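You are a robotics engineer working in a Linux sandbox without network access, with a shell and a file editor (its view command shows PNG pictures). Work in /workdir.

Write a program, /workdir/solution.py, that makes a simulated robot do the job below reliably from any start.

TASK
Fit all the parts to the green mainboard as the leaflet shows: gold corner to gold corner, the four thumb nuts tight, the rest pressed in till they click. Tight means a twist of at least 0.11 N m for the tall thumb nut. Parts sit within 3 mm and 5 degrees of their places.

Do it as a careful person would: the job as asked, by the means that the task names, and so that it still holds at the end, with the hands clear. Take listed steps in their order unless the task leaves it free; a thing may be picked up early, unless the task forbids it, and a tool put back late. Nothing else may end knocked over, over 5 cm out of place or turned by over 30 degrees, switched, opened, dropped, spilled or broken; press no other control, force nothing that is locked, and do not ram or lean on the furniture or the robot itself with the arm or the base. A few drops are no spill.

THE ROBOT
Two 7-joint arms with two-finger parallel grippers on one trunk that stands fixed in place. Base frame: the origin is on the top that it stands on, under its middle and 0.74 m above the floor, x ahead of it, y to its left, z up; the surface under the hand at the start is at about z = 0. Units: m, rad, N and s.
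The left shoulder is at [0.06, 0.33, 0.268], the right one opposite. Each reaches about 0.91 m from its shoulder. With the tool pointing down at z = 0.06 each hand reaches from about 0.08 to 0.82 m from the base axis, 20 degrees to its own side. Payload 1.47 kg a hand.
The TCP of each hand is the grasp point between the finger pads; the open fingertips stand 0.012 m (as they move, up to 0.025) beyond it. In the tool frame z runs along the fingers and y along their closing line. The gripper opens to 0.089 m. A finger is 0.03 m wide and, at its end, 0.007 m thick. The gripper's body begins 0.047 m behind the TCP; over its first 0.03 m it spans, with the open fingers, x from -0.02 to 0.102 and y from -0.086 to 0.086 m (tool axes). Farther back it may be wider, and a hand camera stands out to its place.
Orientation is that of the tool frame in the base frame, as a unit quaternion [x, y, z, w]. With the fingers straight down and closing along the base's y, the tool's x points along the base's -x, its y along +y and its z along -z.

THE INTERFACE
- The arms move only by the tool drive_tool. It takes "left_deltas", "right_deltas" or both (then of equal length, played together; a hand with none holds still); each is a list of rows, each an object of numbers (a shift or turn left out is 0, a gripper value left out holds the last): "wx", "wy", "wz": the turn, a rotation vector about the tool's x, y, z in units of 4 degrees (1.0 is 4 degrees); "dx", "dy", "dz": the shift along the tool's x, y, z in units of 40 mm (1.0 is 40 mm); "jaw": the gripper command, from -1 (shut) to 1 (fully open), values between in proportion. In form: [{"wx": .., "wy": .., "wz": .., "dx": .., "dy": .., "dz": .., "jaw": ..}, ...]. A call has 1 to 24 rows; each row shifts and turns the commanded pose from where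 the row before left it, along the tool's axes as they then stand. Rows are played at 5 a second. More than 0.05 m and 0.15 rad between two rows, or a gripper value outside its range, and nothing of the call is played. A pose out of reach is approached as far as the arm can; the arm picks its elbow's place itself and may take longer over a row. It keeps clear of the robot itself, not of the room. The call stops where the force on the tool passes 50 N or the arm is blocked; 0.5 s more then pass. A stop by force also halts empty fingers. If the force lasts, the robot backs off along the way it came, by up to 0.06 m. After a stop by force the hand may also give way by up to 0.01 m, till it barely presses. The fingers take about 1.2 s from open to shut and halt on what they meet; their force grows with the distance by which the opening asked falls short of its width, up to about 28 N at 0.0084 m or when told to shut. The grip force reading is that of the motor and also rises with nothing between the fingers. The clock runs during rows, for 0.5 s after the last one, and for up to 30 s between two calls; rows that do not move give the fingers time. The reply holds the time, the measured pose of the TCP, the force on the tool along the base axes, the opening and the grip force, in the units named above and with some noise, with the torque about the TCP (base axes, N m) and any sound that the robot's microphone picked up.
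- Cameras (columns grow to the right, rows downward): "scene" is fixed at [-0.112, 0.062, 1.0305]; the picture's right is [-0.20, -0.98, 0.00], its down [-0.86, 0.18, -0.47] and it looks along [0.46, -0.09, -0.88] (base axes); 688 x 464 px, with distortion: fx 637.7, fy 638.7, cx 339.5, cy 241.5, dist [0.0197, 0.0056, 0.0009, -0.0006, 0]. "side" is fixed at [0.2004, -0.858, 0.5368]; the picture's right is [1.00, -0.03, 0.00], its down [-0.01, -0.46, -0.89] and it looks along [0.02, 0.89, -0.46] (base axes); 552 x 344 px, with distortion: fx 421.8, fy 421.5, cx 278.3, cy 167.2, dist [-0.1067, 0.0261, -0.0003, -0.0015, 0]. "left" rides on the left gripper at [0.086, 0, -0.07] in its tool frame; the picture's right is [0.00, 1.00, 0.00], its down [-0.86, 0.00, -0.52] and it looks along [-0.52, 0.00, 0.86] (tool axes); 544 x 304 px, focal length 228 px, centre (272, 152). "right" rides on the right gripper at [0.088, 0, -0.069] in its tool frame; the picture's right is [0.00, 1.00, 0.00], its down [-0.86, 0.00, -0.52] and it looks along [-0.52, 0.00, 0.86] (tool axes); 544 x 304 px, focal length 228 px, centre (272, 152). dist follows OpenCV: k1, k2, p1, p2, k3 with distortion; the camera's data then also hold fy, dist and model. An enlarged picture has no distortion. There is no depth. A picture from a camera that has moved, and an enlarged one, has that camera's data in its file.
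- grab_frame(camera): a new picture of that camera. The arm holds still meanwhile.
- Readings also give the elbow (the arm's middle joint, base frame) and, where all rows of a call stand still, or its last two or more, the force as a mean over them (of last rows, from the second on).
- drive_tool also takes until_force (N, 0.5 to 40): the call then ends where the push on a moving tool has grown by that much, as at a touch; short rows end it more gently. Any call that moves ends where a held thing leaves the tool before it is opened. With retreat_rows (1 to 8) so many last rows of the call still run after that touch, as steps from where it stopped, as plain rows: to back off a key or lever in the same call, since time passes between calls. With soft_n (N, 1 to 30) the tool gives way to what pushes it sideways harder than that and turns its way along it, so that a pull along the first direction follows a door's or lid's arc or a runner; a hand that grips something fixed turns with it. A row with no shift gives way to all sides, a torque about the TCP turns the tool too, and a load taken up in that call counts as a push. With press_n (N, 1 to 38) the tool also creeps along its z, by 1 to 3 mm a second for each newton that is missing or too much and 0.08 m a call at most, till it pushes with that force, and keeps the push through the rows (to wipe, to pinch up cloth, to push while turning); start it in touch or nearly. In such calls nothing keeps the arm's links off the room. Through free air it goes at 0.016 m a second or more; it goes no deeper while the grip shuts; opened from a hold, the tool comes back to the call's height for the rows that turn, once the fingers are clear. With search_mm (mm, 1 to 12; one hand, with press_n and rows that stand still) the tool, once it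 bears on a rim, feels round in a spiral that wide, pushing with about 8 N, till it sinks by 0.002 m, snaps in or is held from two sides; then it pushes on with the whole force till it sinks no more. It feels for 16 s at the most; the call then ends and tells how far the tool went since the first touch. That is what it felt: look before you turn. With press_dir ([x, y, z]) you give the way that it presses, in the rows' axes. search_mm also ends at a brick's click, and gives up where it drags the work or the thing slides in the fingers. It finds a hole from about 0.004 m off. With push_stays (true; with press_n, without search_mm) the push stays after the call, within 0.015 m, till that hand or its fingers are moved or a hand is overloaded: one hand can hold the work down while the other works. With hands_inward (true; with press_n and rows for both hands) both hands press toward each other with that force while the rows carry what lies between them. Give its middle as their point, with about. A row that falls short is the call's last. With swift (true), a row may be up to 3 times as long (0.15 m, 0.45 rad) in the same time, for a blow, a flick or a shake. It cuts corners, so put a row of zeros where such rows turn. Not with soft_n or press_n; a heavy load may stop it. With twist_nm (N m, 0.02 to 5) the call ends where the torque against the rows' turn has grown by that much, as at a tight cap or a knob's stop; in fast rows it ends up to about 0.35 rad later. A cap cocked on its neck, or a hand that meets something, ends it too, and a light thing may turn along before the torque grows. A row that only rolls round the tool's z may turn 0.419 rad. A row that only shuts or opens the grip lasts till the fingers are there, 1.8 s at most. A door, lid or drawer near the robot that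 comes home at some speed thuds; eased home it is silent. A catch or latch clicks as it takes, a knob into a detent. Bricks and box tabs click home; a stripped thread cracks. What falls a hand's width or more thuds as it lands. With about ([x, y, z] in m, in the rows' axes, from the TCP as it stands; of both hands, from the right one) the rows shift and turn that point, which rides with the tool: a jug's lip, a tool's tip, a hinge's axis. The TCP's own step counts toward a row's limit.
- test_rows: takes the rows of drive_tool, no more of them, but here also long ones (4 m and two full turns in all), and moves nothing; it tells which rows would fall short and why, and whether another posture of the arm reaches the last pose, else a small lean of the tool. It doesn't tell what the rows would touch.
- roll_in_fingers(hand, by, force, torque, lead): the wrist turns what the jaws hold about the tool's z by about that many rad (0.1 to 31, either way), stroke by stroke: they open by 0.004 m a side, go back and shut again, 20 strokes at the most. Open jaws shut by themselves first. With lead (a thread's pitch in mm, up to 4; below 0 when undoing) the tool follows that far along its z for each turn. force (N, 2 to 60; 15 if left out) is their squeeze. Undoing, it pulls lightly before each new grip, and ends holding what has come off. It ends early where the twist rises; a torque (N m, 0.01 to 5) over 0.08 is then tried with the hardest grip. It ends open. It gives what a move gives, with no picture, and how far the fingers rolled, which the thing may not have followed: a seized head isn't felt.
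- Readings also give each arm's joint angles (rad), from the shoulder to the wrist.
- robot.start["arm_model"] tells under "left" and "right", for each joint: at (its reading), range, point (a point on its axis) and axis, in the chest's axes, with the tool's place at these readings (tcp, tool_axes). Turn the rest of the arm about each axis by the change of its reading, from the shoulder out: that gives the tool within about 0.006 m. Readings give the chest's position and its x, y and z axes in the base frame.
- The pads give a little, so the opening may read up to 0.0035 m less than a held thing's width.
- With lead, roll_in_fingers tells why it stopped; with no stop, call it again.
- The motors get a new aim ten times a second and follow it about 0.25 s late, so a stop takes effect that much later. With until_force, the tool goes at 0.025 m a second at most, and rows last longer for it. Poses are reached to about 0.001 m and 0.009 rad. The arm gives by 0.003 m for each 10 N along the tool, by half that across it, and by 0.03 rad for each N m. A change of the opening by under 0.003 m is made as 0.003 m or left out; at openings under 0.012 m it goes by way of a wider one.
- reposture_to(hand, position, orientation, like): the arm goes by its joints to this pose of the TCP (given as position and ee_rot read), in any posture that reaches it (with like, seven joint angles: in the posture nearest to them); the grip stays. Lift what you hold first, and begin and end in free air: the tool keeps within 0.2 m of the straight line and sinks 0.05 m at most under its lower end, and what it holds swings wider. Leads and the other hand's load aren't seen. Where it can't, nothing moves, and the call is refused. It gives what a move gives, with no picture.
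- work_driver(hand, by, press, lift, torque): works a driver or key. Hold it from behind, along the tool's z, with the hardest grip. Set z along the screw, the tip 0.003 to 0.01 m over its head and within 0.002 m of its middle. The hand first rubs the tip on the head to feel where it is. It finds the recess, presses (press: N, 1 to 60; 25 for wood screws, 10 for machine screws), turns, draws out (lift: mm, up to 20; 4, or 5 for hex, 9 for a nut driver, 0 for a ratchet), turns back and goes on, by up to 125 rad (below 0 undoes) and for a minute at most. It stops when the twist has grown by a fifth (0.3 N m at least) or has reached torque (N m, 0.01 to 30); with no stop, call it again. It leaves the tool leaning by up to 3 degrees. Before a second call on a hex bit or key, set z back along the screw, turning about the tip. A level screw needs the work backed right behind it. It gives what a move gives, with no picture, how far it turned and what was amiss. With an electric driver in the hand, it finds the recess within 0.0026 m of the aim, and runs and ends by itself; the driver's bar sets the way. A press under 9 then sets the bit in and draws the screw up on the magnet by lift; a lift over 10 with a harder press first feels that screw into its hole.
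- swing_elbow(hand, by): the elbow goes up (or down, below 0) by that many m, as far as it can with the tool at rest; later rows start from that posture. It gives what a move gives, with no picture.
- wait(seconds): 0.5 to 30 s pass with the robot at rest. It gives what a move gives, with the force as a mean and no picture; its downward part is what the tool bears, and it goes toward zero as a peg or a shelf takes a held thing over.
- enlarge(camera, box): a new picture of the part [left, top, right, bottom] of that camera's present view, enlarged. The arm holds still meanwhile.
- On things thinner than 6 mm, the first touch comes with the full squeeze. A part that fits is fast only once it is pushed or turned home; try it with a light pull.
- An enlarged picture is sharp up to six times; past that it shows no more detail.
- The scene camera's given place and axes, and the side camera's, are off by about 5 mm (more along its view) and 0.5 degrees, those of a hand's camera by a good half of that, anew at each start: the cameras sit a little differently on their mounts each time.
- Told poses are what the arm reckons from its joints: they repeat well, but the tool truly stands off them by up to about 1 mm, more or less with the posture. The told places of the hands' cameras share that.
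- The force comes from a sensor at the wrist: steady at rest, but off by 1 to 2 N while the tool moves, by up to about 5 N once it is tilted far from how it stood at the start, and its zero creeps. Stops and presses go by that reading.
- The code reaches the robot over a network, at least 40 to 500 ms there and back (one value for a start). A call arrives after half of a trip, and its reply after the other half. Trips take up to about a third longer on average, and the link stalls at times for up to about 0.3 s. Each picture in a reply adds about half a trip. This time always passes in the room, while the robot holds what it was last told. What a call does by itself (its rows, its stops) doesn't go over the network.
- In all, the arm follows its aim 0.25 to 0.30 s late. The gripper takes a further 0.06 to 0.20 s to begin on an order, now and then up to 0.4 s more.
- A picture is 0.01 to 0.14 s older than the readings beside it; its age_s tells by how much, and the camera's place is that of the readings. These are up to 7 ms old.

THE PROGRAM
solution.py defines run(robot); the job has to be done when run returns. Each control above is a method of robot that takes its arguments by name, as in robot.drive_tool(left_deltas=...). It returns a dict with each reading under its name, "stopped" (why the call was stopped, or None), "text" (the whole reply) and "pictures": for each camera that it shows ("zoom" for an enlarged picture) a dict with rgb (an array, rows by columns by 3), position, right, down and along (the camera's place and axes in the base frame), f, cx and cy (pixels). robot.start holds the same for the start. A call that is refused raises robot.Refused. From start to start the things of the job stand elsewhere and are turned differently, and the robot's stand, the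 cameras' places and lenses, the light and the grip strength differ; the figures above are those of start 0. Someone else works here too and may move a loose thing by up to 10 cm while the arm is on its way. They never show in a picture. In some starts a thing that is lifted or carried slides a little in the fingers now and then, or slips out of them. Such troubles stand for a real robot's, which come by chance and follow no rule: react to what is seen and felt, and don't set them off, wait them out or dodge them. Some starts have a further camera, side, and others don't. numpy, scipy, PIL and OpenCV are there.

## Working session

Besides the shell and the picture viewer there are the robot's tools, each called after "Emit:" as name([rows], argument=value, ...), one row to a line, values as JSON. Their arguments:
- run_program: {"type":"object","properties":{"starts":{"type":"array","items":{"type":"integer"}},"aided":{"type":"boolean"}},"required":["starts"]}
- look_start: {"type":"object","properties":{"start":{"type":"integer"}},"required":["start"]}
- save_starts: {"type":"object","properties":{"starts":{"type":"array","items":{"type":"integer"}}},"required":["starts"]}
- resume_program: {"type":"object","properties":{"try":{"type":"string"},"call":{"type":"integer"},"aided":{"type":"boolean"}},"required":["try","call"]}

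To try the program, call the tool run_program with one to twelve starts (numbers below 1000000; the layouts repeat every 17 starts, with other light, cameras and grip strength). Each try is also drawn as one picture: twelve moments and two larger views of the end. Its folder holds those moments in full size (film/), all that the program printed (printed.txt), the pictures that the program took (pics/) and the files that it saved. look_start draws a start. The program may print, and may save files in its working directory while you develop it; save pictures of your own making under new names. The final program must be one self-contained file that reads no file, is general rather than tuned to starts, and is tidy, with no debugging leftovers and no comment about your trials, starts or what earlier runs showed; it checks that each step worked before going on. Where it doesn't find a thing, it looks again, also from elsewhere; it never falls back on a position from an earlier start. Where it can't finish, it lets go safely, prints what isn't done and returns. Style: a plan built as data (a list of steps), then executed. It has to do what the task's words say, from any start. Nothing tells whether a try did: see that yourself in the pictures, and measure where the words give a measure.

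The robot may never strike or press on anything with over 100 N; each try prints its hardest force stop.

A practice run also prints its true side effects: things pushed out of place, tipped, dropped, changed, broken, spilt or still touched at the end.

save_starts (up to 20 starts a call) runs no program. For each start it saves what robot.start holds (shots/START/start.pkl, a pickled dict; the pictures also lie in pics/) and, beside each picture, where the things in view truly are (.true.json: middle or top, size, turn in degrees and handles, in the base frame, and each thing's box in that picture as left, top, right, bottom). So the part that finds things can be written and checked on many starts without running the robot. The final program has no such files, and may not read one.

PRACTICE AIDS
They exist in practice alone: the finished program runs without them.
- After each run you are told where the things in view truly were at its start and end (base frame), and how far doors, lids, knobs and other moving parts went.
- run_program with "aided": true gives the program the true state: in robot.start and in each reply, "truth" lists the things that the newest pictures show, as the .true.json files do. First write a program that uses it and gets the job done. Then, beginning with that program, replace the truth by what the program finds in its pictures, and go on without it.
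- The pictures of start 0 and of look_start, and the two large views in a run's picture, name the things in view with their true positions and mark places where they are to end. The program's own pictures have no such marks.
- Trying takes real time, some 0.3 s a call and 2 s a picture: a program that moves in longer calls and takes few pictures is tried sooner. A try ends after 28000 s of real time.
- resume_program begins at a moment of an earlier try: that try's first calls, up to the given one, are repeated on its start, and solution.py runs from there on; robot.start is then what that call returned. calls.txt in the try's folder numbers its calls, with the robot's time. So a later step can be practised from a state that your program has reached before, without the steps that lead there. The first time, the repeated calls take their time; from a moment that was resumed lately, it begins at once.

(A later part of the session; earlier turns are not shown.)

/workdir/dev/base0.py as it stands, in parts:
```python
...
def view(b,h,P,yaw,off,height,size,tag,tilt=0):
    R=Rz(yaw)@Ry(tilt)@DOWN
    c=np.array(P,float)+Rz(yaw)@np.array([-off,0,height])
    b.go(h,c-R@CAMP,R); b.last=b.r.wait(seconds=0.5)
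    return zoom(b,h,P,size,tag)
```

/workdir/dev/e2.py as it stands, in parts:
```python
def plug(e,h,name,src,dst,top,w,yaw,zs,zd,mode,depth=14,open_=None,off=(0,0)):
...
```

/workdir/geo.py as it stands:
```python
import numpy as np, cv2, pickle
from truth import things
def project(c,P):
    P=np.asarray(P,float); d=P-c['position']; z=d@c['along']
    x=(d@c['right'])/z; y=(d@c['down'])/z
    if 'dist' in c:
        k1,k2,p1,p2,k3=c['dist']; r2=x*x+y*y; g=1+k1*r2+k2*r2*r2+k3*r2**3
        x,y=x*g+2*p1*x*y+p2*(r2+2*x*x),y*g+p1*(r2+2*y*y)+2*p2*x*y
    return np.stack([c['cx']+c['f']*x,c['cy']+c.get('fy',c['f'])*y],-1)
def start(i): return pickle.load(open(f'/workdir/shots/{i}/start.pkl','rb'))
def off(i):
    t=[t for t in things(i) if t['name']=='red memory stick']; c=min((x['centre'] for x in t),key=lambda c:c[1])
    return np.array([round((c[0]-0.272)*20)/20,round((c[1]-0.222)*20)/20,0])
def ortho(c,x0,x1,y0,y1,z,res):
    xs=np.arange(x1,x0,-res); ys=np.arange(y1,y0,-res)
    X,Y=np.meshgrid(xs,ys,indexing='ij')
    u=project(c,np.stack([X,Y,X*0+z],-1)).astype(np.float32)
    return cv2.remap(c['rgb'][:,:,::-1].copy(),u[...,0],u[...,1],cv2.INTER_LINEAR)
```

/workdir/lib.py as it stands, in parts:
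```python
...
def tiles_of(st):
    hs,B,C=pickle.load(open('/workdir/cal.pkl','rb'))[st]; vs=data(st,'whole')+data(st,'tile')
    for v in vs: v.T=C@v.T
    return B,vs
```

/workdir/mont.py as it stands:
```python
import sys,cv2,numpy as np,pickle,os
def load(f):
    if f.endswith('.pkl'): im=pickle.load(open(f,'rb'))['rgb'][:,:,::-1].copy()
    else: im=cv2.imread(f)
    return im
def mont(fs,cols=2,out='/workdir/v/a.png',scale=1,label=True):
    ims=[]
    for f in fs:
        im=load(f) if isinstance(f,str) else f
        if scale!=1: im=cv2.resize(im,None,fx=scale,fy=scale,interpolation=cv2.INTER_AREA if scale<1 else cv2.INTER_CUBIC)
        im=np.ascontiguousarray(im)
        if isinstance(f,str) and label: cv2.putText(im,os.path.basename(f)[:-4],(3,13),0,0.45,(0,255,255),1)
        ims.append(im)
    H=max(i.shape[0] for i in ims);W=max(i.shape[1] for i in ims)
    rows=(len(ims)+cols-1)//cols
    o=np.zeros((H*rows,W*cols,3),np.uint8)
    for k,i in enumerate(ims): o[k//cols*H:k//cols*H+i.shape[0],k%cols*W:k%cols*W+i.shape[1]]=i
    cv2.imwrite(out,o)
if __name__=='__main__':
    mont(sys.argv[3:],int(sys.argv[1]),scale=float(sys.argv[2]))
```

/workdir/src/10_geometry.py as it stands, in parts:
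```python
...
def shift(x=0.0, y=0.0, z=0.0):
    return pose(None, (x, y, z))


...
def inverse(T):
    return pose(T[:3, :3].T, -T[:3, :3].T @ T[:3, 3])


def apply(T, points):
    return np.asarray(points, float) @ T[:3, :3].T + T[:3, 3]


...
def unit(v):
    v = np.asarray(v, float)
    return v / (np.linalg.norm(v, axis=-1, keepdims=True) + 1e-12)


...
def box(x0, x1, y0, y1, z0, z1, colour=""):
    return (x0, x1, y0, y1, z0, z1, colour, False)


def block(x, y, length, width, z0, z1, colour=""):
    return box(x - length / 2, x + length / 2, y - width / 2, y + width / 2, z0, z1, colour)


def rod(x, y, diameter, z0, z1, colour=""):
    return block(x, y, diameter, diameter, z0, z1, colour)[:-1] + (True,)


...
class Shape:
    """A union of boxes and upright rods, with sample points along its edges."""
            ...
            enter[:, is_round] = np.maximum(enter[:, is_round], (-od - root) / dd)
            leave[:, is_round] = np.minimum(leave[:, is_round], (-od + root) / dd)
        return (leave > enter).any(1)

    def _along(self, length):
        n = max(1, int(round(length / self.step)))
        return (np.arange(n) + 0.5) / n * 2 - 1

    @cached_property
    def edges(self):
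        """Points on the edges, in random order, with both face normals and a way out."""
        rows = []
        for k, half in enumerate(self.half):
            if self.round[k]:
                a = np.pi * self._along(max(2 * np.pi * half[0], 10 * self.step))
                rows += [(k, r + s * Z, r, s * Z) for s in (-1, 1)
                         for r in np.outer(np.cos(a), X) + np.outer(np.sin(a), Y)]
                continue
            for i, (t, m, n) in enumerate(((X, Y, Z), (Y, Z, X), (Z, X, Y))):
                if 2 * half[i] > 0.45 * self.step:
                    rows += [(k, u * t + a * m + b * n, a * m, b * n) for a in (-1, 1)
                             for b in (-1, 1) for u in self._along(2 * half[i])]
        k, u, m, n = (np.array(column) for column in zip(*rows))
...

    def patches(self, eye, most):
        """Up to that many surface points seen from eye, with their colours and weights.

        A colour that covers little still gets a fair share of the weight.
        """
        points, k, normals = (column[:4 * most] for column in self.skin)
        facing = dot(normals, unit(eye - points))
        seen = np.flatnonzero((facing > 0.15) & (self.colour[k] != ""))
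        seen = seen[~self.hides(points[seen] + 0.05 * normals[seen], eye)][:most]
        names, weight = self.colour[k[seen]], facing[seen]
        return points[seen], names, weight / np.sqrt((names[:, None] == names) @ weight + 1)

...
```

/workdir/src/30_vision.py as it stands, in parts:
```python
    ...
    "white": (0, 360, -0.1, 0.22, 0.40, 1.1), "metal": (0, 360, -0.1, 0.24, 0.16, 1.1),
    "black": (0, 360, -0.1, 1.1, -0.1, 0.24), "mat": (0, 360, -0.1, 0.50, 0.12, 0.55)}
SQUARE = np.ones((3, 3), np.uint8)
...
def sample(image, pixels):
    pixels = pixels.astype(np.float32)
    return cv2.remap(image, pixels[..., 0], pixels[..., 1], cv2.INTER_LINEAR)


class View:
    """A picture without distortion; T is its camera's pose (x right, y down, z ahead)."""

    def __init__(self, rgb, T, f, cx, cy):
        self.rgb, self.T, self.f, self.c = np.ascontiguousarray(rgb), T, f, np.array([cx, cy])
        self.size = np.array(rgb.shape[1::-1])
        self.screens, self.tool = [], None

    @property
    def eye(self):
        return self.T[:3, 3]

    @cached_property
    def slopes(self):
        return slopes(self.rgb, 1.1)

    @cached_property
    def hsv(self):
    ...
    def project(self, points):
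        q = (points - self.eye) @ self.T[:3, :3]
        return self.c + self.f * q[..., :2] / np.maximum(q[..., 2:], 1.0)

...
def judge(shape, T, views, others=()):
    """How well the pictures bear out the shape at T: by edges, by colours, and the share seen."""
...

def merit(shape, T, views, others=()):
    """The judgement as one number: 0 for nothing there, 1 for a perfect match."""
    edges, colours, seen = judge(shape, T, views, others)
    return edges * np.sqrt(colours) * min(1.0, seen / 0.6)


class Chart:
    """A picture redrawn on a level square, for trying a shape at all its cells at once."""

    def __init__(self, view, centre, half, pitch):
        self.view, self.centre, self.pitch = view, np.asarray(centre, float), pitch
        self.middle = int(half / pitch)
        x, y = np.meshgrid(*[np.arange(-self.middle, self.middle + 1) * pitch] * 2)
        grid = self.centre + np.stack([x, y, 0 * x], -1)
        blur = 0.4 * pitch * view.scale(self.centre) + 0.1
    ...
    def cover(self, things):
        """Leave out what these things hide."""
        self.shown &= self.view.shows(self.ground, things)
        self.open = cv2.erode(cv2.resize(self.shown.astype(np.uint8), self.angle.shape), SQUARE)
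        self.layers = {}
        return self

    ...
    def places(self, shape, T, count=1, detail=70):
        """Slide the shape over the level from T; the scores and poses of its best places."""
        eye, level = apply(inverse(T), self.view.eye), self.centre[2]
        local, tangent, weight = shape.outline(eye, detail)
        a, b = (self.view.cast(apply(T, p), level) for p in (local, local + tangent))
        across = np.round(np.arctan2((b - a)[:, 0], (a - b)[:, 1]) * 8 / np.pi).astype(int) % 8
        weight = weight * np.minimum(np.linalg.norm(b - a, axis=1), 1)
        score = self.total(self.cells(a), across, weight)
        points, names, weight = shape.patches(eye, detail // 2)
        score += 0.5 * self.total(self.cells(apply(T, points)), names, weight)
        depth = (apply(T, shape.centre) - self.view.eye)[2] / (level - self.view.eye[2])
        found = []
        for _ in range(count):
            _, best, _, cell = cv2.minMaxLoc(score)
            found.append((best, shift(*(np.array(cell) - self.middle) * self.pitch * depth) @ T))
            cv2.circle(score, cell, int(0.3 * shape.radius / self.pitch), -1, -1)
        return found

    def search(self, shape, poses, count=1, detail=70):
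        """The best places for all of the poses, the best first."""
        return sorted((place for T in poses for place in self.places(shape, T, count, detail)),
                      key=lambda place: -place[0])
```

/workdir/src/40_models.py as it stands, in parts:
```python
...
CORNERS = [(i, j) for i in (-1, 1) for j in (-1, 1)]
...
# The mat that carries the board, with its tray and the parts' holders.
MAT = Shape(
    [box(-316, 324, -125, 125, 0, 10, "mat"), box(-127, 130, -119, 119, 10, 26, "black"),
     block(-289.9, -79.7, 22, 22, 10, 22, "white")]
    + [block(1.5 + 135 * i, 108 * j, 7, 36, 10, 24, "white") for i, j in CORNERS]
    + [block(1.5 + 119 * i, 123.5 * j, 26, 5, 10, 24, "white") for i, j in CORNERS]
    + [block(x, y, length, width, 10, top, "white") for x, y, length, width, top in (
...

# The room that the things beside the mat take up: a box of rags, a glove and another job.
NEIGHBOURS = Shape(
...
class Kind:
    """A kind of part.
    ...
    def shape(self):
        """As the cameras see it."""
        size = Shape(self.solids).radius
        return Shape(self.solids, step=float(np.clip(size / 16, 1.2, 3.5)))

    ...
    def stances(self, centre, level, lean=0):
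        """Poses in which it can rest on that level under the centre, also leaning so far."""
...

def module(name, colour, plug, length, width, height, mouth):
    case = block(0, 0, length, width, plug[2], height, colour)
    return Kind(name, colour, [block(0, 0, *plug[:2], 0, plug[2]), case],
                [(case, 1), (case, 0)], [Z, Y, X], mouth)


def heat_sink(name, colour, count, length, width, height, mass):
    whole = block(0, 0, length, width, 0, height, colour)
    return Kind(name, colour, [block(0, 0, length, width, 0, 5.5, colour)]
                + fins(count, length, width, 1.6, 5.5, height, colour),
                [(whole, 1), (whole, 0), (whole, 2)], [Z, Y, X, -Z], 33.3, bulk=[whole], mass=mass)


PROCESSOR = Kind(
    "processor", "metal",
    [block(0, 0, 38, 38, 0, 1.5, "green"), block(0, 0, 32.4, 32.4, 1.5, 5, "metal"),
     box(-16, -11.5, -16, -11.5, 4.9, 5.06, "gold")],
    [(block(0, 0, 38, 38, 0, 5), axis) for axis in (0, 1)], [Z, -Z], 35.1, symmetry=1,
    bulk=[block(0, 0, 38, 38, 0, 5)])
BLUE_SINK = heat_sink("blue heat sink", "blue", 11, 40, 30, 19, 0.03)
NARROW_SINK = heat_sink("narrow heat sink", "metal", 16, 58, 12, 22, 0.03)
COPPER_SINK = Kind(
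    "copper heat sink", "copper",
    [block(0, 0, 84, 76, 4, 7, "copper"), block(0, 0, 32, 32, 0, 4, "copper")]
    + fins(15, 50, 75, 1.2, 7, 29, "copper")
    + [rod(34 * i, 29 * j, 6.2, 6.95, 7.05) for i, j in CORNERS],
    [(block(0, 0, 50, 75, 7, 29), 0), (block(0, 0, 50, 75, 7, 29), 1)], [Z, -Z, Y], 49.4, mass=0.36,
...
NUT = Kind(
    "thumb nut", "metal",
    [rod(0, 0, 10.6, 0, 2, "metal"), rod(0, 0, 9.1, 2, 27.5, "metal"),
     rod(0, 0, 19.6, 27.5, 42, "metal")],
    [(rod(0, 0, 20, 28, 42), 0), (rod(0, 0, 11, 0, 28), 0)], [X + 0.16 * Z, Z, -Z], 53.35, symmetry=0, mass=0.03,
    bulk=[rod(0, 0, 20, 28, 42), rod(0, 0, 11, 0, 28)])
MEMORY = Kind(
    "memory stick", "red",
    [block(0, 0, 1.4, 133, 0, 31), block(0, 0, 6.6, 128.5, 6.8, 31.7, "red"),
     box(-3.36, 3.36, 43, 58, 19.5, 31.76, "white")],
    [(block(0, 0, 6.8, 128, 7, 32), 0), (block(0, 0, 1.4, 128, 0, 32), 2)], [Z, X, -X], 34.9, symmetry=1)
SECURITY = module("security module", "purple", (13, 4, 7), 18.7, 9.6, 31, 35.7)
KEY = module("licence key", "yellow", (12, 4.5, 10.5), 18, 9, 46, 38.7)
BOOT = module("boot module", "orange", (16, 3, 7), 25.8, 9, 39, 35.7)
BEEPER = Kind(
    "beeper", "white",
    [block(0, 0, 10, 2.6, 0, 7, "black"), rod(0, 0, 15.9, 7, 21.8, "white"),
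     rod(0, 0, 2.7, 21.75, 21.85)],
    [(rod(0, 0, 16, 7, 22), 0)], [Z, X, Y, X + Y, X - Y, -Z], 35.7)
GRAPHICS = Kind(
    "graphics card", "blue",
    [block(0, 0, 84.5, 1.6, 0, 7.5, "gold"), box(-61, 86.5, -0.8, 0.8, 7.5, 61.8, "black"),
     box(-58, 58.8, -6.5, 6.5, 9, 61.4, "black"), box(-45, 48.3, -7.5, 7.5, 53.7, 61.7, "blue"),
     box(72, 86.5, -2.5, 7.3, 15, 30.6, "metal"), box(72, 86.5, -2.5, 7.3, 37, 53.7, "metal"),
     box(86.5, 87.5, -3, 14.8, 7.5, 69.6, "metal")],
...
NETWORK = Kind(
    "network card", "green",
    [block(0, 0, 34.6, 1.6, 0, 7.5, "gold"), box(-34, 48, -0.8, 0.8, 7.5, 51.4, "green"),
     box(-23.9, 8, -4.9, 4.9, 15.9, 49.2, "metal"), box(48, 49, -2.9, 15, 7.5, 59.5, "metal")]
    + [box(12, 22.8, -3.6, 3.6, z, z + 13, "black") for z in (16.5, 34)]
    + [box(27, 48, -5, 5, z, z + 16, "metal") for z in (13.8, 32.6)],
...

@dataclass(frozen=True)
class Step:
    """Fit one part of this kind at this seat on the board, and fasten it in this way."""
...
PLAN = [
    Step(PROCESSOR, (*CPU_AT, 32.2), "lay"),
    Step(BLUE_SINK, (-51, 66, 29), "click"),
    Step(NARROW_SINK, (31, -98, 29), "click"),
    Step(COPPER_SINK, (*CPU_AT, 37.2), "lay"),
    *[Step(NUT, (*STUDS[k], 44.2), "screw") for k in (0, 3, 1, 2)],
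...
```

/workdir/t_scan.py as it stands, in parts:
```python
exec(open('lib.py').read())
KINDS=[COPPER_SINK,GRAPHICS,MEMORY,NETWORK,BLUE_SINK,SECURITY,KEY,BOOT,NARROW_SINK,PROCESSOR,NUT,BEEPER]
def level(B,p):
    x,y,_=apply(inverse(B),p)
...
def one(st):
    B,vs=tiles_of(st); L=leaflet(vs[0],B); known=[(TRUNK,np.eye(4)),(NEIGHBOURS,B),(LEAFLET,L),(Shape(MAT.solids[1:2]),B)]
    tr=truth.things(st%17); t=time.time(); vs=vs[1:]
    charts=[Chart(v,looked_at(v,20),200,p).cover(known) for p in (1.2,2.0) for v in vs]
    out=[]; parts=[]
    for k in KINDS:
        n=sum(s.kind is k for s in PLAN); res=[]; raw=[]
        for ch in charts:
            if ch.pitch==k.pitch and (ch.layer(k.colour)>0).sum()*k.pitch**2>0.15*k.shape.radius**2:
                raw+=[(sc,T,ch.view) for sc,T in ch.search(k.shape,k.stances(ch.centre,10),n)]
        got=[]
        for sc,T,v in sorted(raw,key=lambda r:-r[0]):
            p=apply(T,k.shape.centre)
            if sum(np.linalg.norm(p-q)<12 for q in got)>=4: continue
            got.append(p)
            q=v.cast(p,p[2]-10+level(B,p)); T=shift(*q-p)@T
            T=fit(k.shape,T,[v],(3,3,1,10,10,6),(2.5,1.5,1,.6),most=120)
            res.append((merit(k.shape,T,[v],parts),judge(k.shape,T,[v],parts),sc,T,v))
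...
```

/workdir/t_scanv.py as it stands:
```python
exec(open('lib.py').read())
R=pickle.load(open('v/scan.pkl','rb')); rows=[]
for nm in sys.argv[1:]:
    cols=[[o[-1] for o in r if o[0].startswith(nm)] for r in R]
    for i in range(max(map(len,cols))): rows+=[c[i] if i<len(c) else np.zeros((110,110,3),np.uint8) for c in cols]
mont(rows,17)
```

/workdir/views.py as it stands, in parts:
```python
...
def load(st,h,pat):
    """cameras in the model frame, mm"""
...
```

View /workdir/v/a.png

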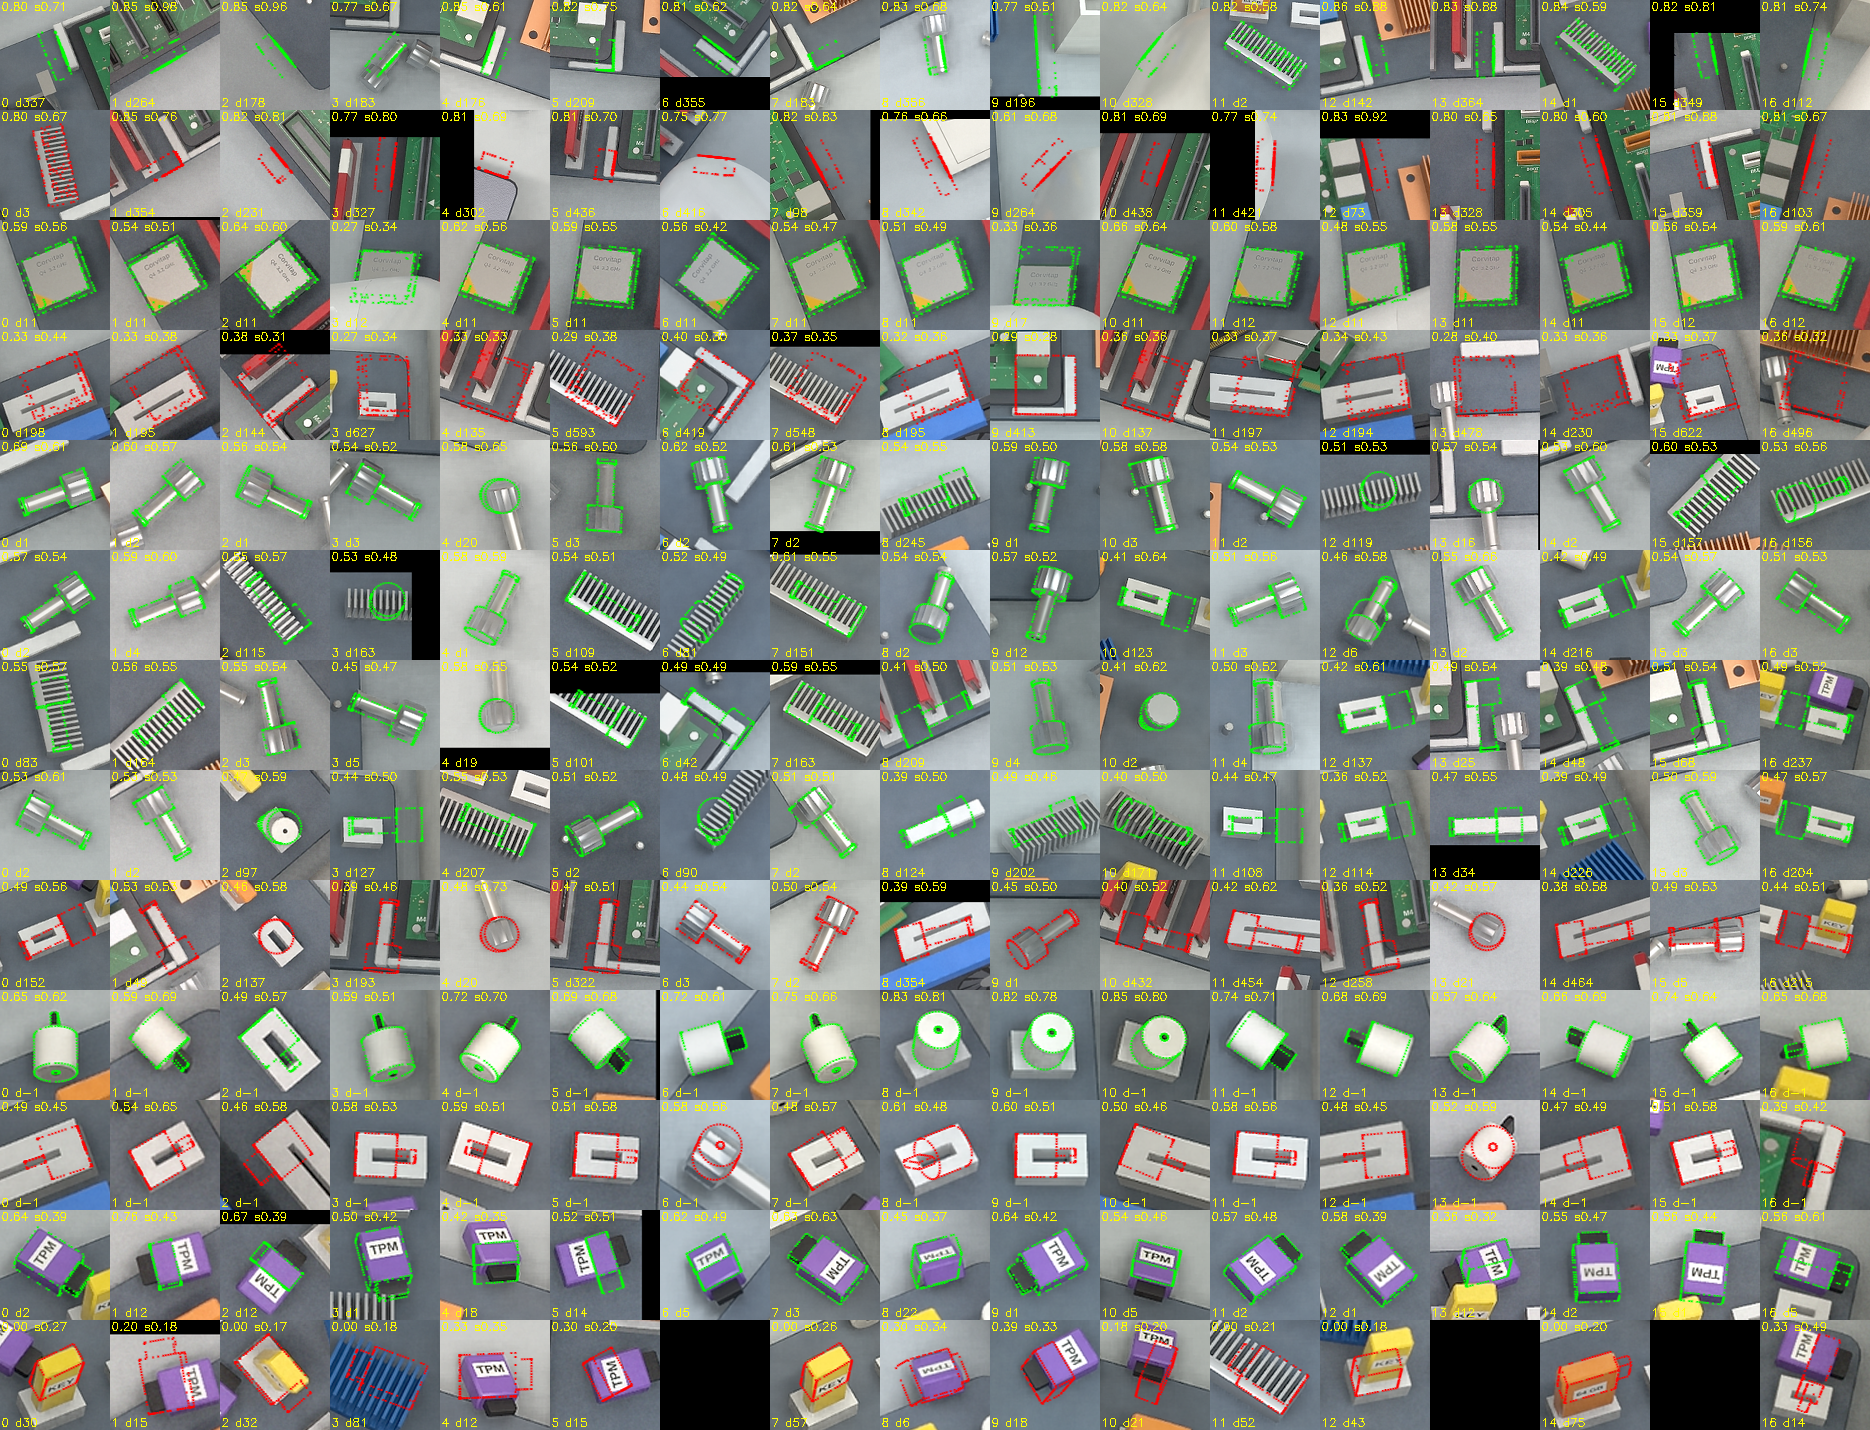

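```bash
cd /workdir && cat > t_lab.py <<'E'
exec(open('lib.py').read())
R=pickle.load(open('v/scan.pkl','rb'))
exec(open('t_scan.py').read().split("def one")[0].split("TN=")[1].split("\n",1)[1])
ims=[]
def face(v,T,y,x0,x1,z0,z1,res=.1):
    XX,ZZ=np.meshgrid(np.arange(x0,x1,res),np.arange(z1,z0,-res)); im=sample(v.rgb,v.project(apply(T,np.stack([XX,0*XX+y,ZZ],-1))))[:,:,::-1].copy()
    for z in range(0,int(z1),5): im[int((z1-z)/res)-1,::6]=(0,0,255)
    for x in range(-10,11,5): im[::6,int((x-x0)/res)]=(0,0,255)
    return im
import glob
print(len(glob.glob('runs/007_start14/*.pkl')),sorted(os.path.basename(f) for f in glob.glob('runs/007_start14/*.pkl')))
B,vs=tiles_of(31)
for k,p in ((BOOT,(172.3,85.4,11)),(KEY,(260.4,85.4,11))):
    v=vs[6]; T=fit(k.shape,B@shift(*p),[v],(1,1,1,1,1,1)); ims.append(face(v,T,-4.5,-15,15,0,50))
v=vs[6]; c=apply(B,(222,30,10)); ch=Chart(v,c,30,.8); T=ch.search(SECURITY.shape,SECURITY.stances(c,10)[18:54])[0][1]; T=fit(SECURITY.shape,T,[v],(2,2,1,5,5,5)); ims.append(face(v,T,4.8,-15,15,0,50))
mont(ims,3)
E
python3 t_lab.py
```

```text
39 ['right_board0.pkl', 'right_board180.pkl', 'right_board180_-20.pkl', 'right_board180_20.pkl', 'right_board270.pkl', 'right_board90.pkl', 'right_board90_20.pkl', 'right_q0_0_0.pkl', 'right_q0_0_1.pkl', 'right_q0_180_0.pkl', 'right_q0_180_1.pkl', 'right_q0_270_0.pkl', 'right_q0_270_1.pkl', 'right_q0_90_0.pkl', 'right_q0_90_1.pkl', 'right_q1_0_0.pkl', 'right_q1_0_1.pkl', 'right_q1_180_0.pkl', 'right_q1_180_1.pkl', 'right_q1_270_0.pkl', 'right_q1_270_1.pkl', 'right_q1_90_0.pkl', 'right_q1_90_1.pkl', 'right_q2_0_0.pkl', 'right_q2_0_1.pkl', 'right_q2_180_0.pkl', 'right_q2_180_1.pkl', 'right_q2_270_0.pkl', 'right_q2_270_1.pkl', 'right_q2_90_0.pkl', 'right_q2_90_1.pkl', 'right_q3_0_0.pkl', 'right_q3_0_1.pkl', 'right_q3_180_0.pkl',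 'right_q3_180_1.pkl', 'right_q3_270_0.pkl', 'right_q3_270_1.pkl', 'right_q3_90_0.pkl', 'right_q3_90_1.pkl']
```

View /workdir/v/a.png

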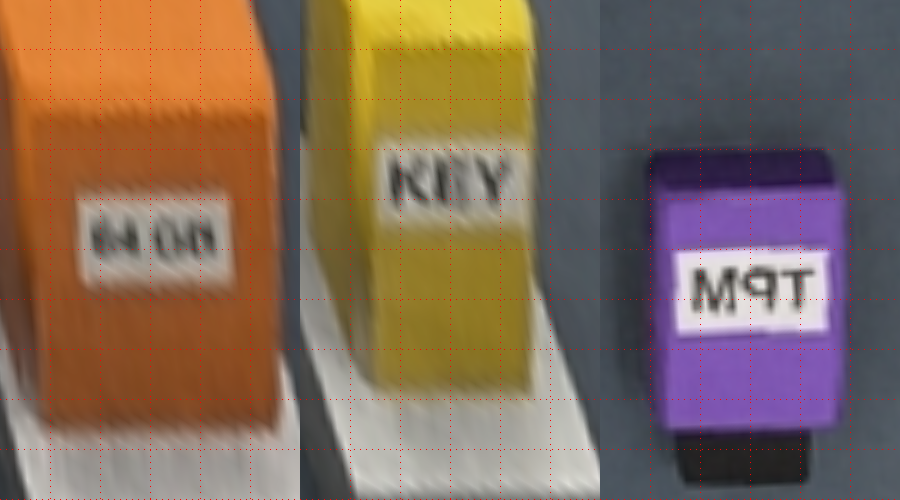

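```bash
cd /workdir && python3 - <<'E'
s=open('src/40_models.py').read()
a=s.index("def module("); b=s.index("def heat_sink(")
s=s[:a]+'''def module(name, colour, plug, length, width, height, mouth):
    case = block(0, 0, length, width, plug[2], height, colour)
    pins = block(0, 0, *plug[:2], 0, plug[2], "black")
    middle = 0.41 * plug[2] + 0.59 * height
    label = block(0, 0, 15.2, width + 0.1, middle - 4.5, middle + 4.5)
    return Kind(name, colour, [pins, case, label], [(case, 1), (case, 0)], [Z, Y, X], mouth,
                bulk=[pins, case])


'''+s[b:]
s=s.replace("[Z, Y, X, -Z], 33.3, bulk","[Z, Y, -Z] + [X] * (length < 50), 33.3,\n                bulk")
a=s.index("MAT = Shape("); b=s.index("# The room that the things beside")
s=s[:a]+'''MAT = Shape([box(-316, 324, -125, 125, 0, 10, "mat")])
TRAY = Shape([box(-127, 130, -119, 119, 10, 26, "black")])
HOLDERS = Shape(
    [block(1.5 + 135 * i, 108 * j, 7, 36, 10, 24) for i, j in CORNERS]
    + [block(1.5 + 119 * i, 123.5 * j, 26, 5, 10, 24) for i, j in CORNERS]
    + [block(x, y, length, width, 10, top) for x, y, length, width, top in (
        (172.3, 85.4, 29, 16, 18.6), (217.3, 85.4, 26, 17, 18.8), (260.4, 85.4, 24.5, 17.2, 21.6),
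        (302.1, 85.4, 23, 15.8, 18.3), (-243.4, 50, 104, 21, 19), (-233.4, 95.9, 54, 21, 19),
        (196, -24.7, 49, 9, 17), (196, -84.1, 49, 9, 17), (-289.9, -79.7, 22, 22, 22))]
    + [block(-163 - 28 * k, -48, 12.5, 140, 10, 17.7) for k in range(4)]
    + [rod(x, y, 4.6, 10, 19.7) for x in (263.6, 307.6) for y in (-34.4, -84.4)])

'''+s[b:]
s=s.replace('box(-316, 324, -125, 125, 0, 10, "mat")','box(-316, 324, -125, 125, 0, 10)').replace('box(-127, 130, -119, 119, 10, 26, "black")','box(-127, 130, -119, 119, 10, 26)')
s=s.replace('''@dataclass(frozen=True)
class Step:''','''# The kinds that are easiest to tell come first, so that they are not taken for the others.
KINDS = [COPPER_SINK, GRAPHICS, MEMORY, NETWORK, BLUE_SINK, KEY, BOOT, SECURITY, PROCESSOR, BEEPER,
         NARROW_SINK, NUT]


@dataclass(frozen=True)
class Step:''')
s=s.replace('''    @property
    def pitch(self):''','''    @cached_property
    def area(self):
        """About the most that it can cover in a picture."""
        return np.prod(np.sort(self.shape.high - self.shape.low)[1:])

    @property
    def pitch(self):''')
open('src/40_models.py','w').write(s)
s=open('src/30_vision.py').read()
s=s.replace('''    "black": (0, 360, -0.1, 1.1, -0.1, 0.24), "mat": (0, 360, -0.1, 0.50, 0.12, 0.55)}''','''    "black": (0, 360, -0.1, 1.1, -0.1, 0.24)}''')
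a=s.index("def merit("); b=s.index("class Chart")
s=s[:a]+'''def merit(shape, T, views, others=()):
    """The judgement as one number: 0 for nothing there, 1 for a perfect match.

    A pose that would explain only a small patch of the pictures counts for less.
    """
    edges, colours, seen = judge(shape, T, views, others)
    bulk = np.mean([shape.bulk(apply(inverse(T), view.eye)) for view in views])
    return edges * np.sqrt(colours) * min(1.0, seen / 0.6) * bulk


'''+s[b:]
s=s.replace('''        depth = (apply(T, shape.centre) - self.view.eye)[2] / (level - self.view.eye[2])
''','''        score *= shape.bulk(eye)
        depth = (apply(T, shape.centre) - self.view.eye)[2] / (level - self.view.eye[2])
''')
open('src/30_vision.py','w').write(s)
s=open('src/10_geometry.py').read()
s=s.replace('''    def patches(self''','''    def bulk(self, eye):
        """How large the shape looks from eye, as a weight of about 1."""
        faces = np.prod(self.high - self.low) / (self.high - self.low)
        return (faces @ np.abs(unit(eye - self.centre)) / np.linalg.norm(faces)) ** 0.3

    def patches(self''')
open('src/10_geometry.py','w').write(s)
s=open('t_scan.py').read()
s=s.replace("KINDS=[COPPER_SINK,GRAPHICS,MEMORY,NETWORK,BLUE_SINK,SECURITY,KEY,BOOT,NARROW_SINK,PROCESSOR,NUT,BEEPER]\n","").replace("(Shape(MAT.solids[1:2]),B)","(TRAY,B)")
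s=s.replace("        n=sum(s.kind is k for s in PLAN); res=[]; raw=[]\n","        n=sum(s.kind is k for s in PLAN); res=[]; raw=[]\n        if k is NARROW_SINK:\n            for ch in charts: ch.cover([(HOLDERS,B)])\n")
open('t_scan.py','w').write(s)
E
export OMP_NUM_THREADS=1; time python3 t_scan.py | tr '\n' ' '; python3 t_scanv.py narrow thumb beeper secur netw
```

```text
18 16s 20 15s 22 14s 24 16s 26 15s 28 15s 30 16s 32 17s 17 16s 19 14s 21 14s 23 15s 25 14s 27 15s 29 15s 31 17s 33 16s 
real	2m18.509s
user	4m18.514s
sys	0m0.921s
```

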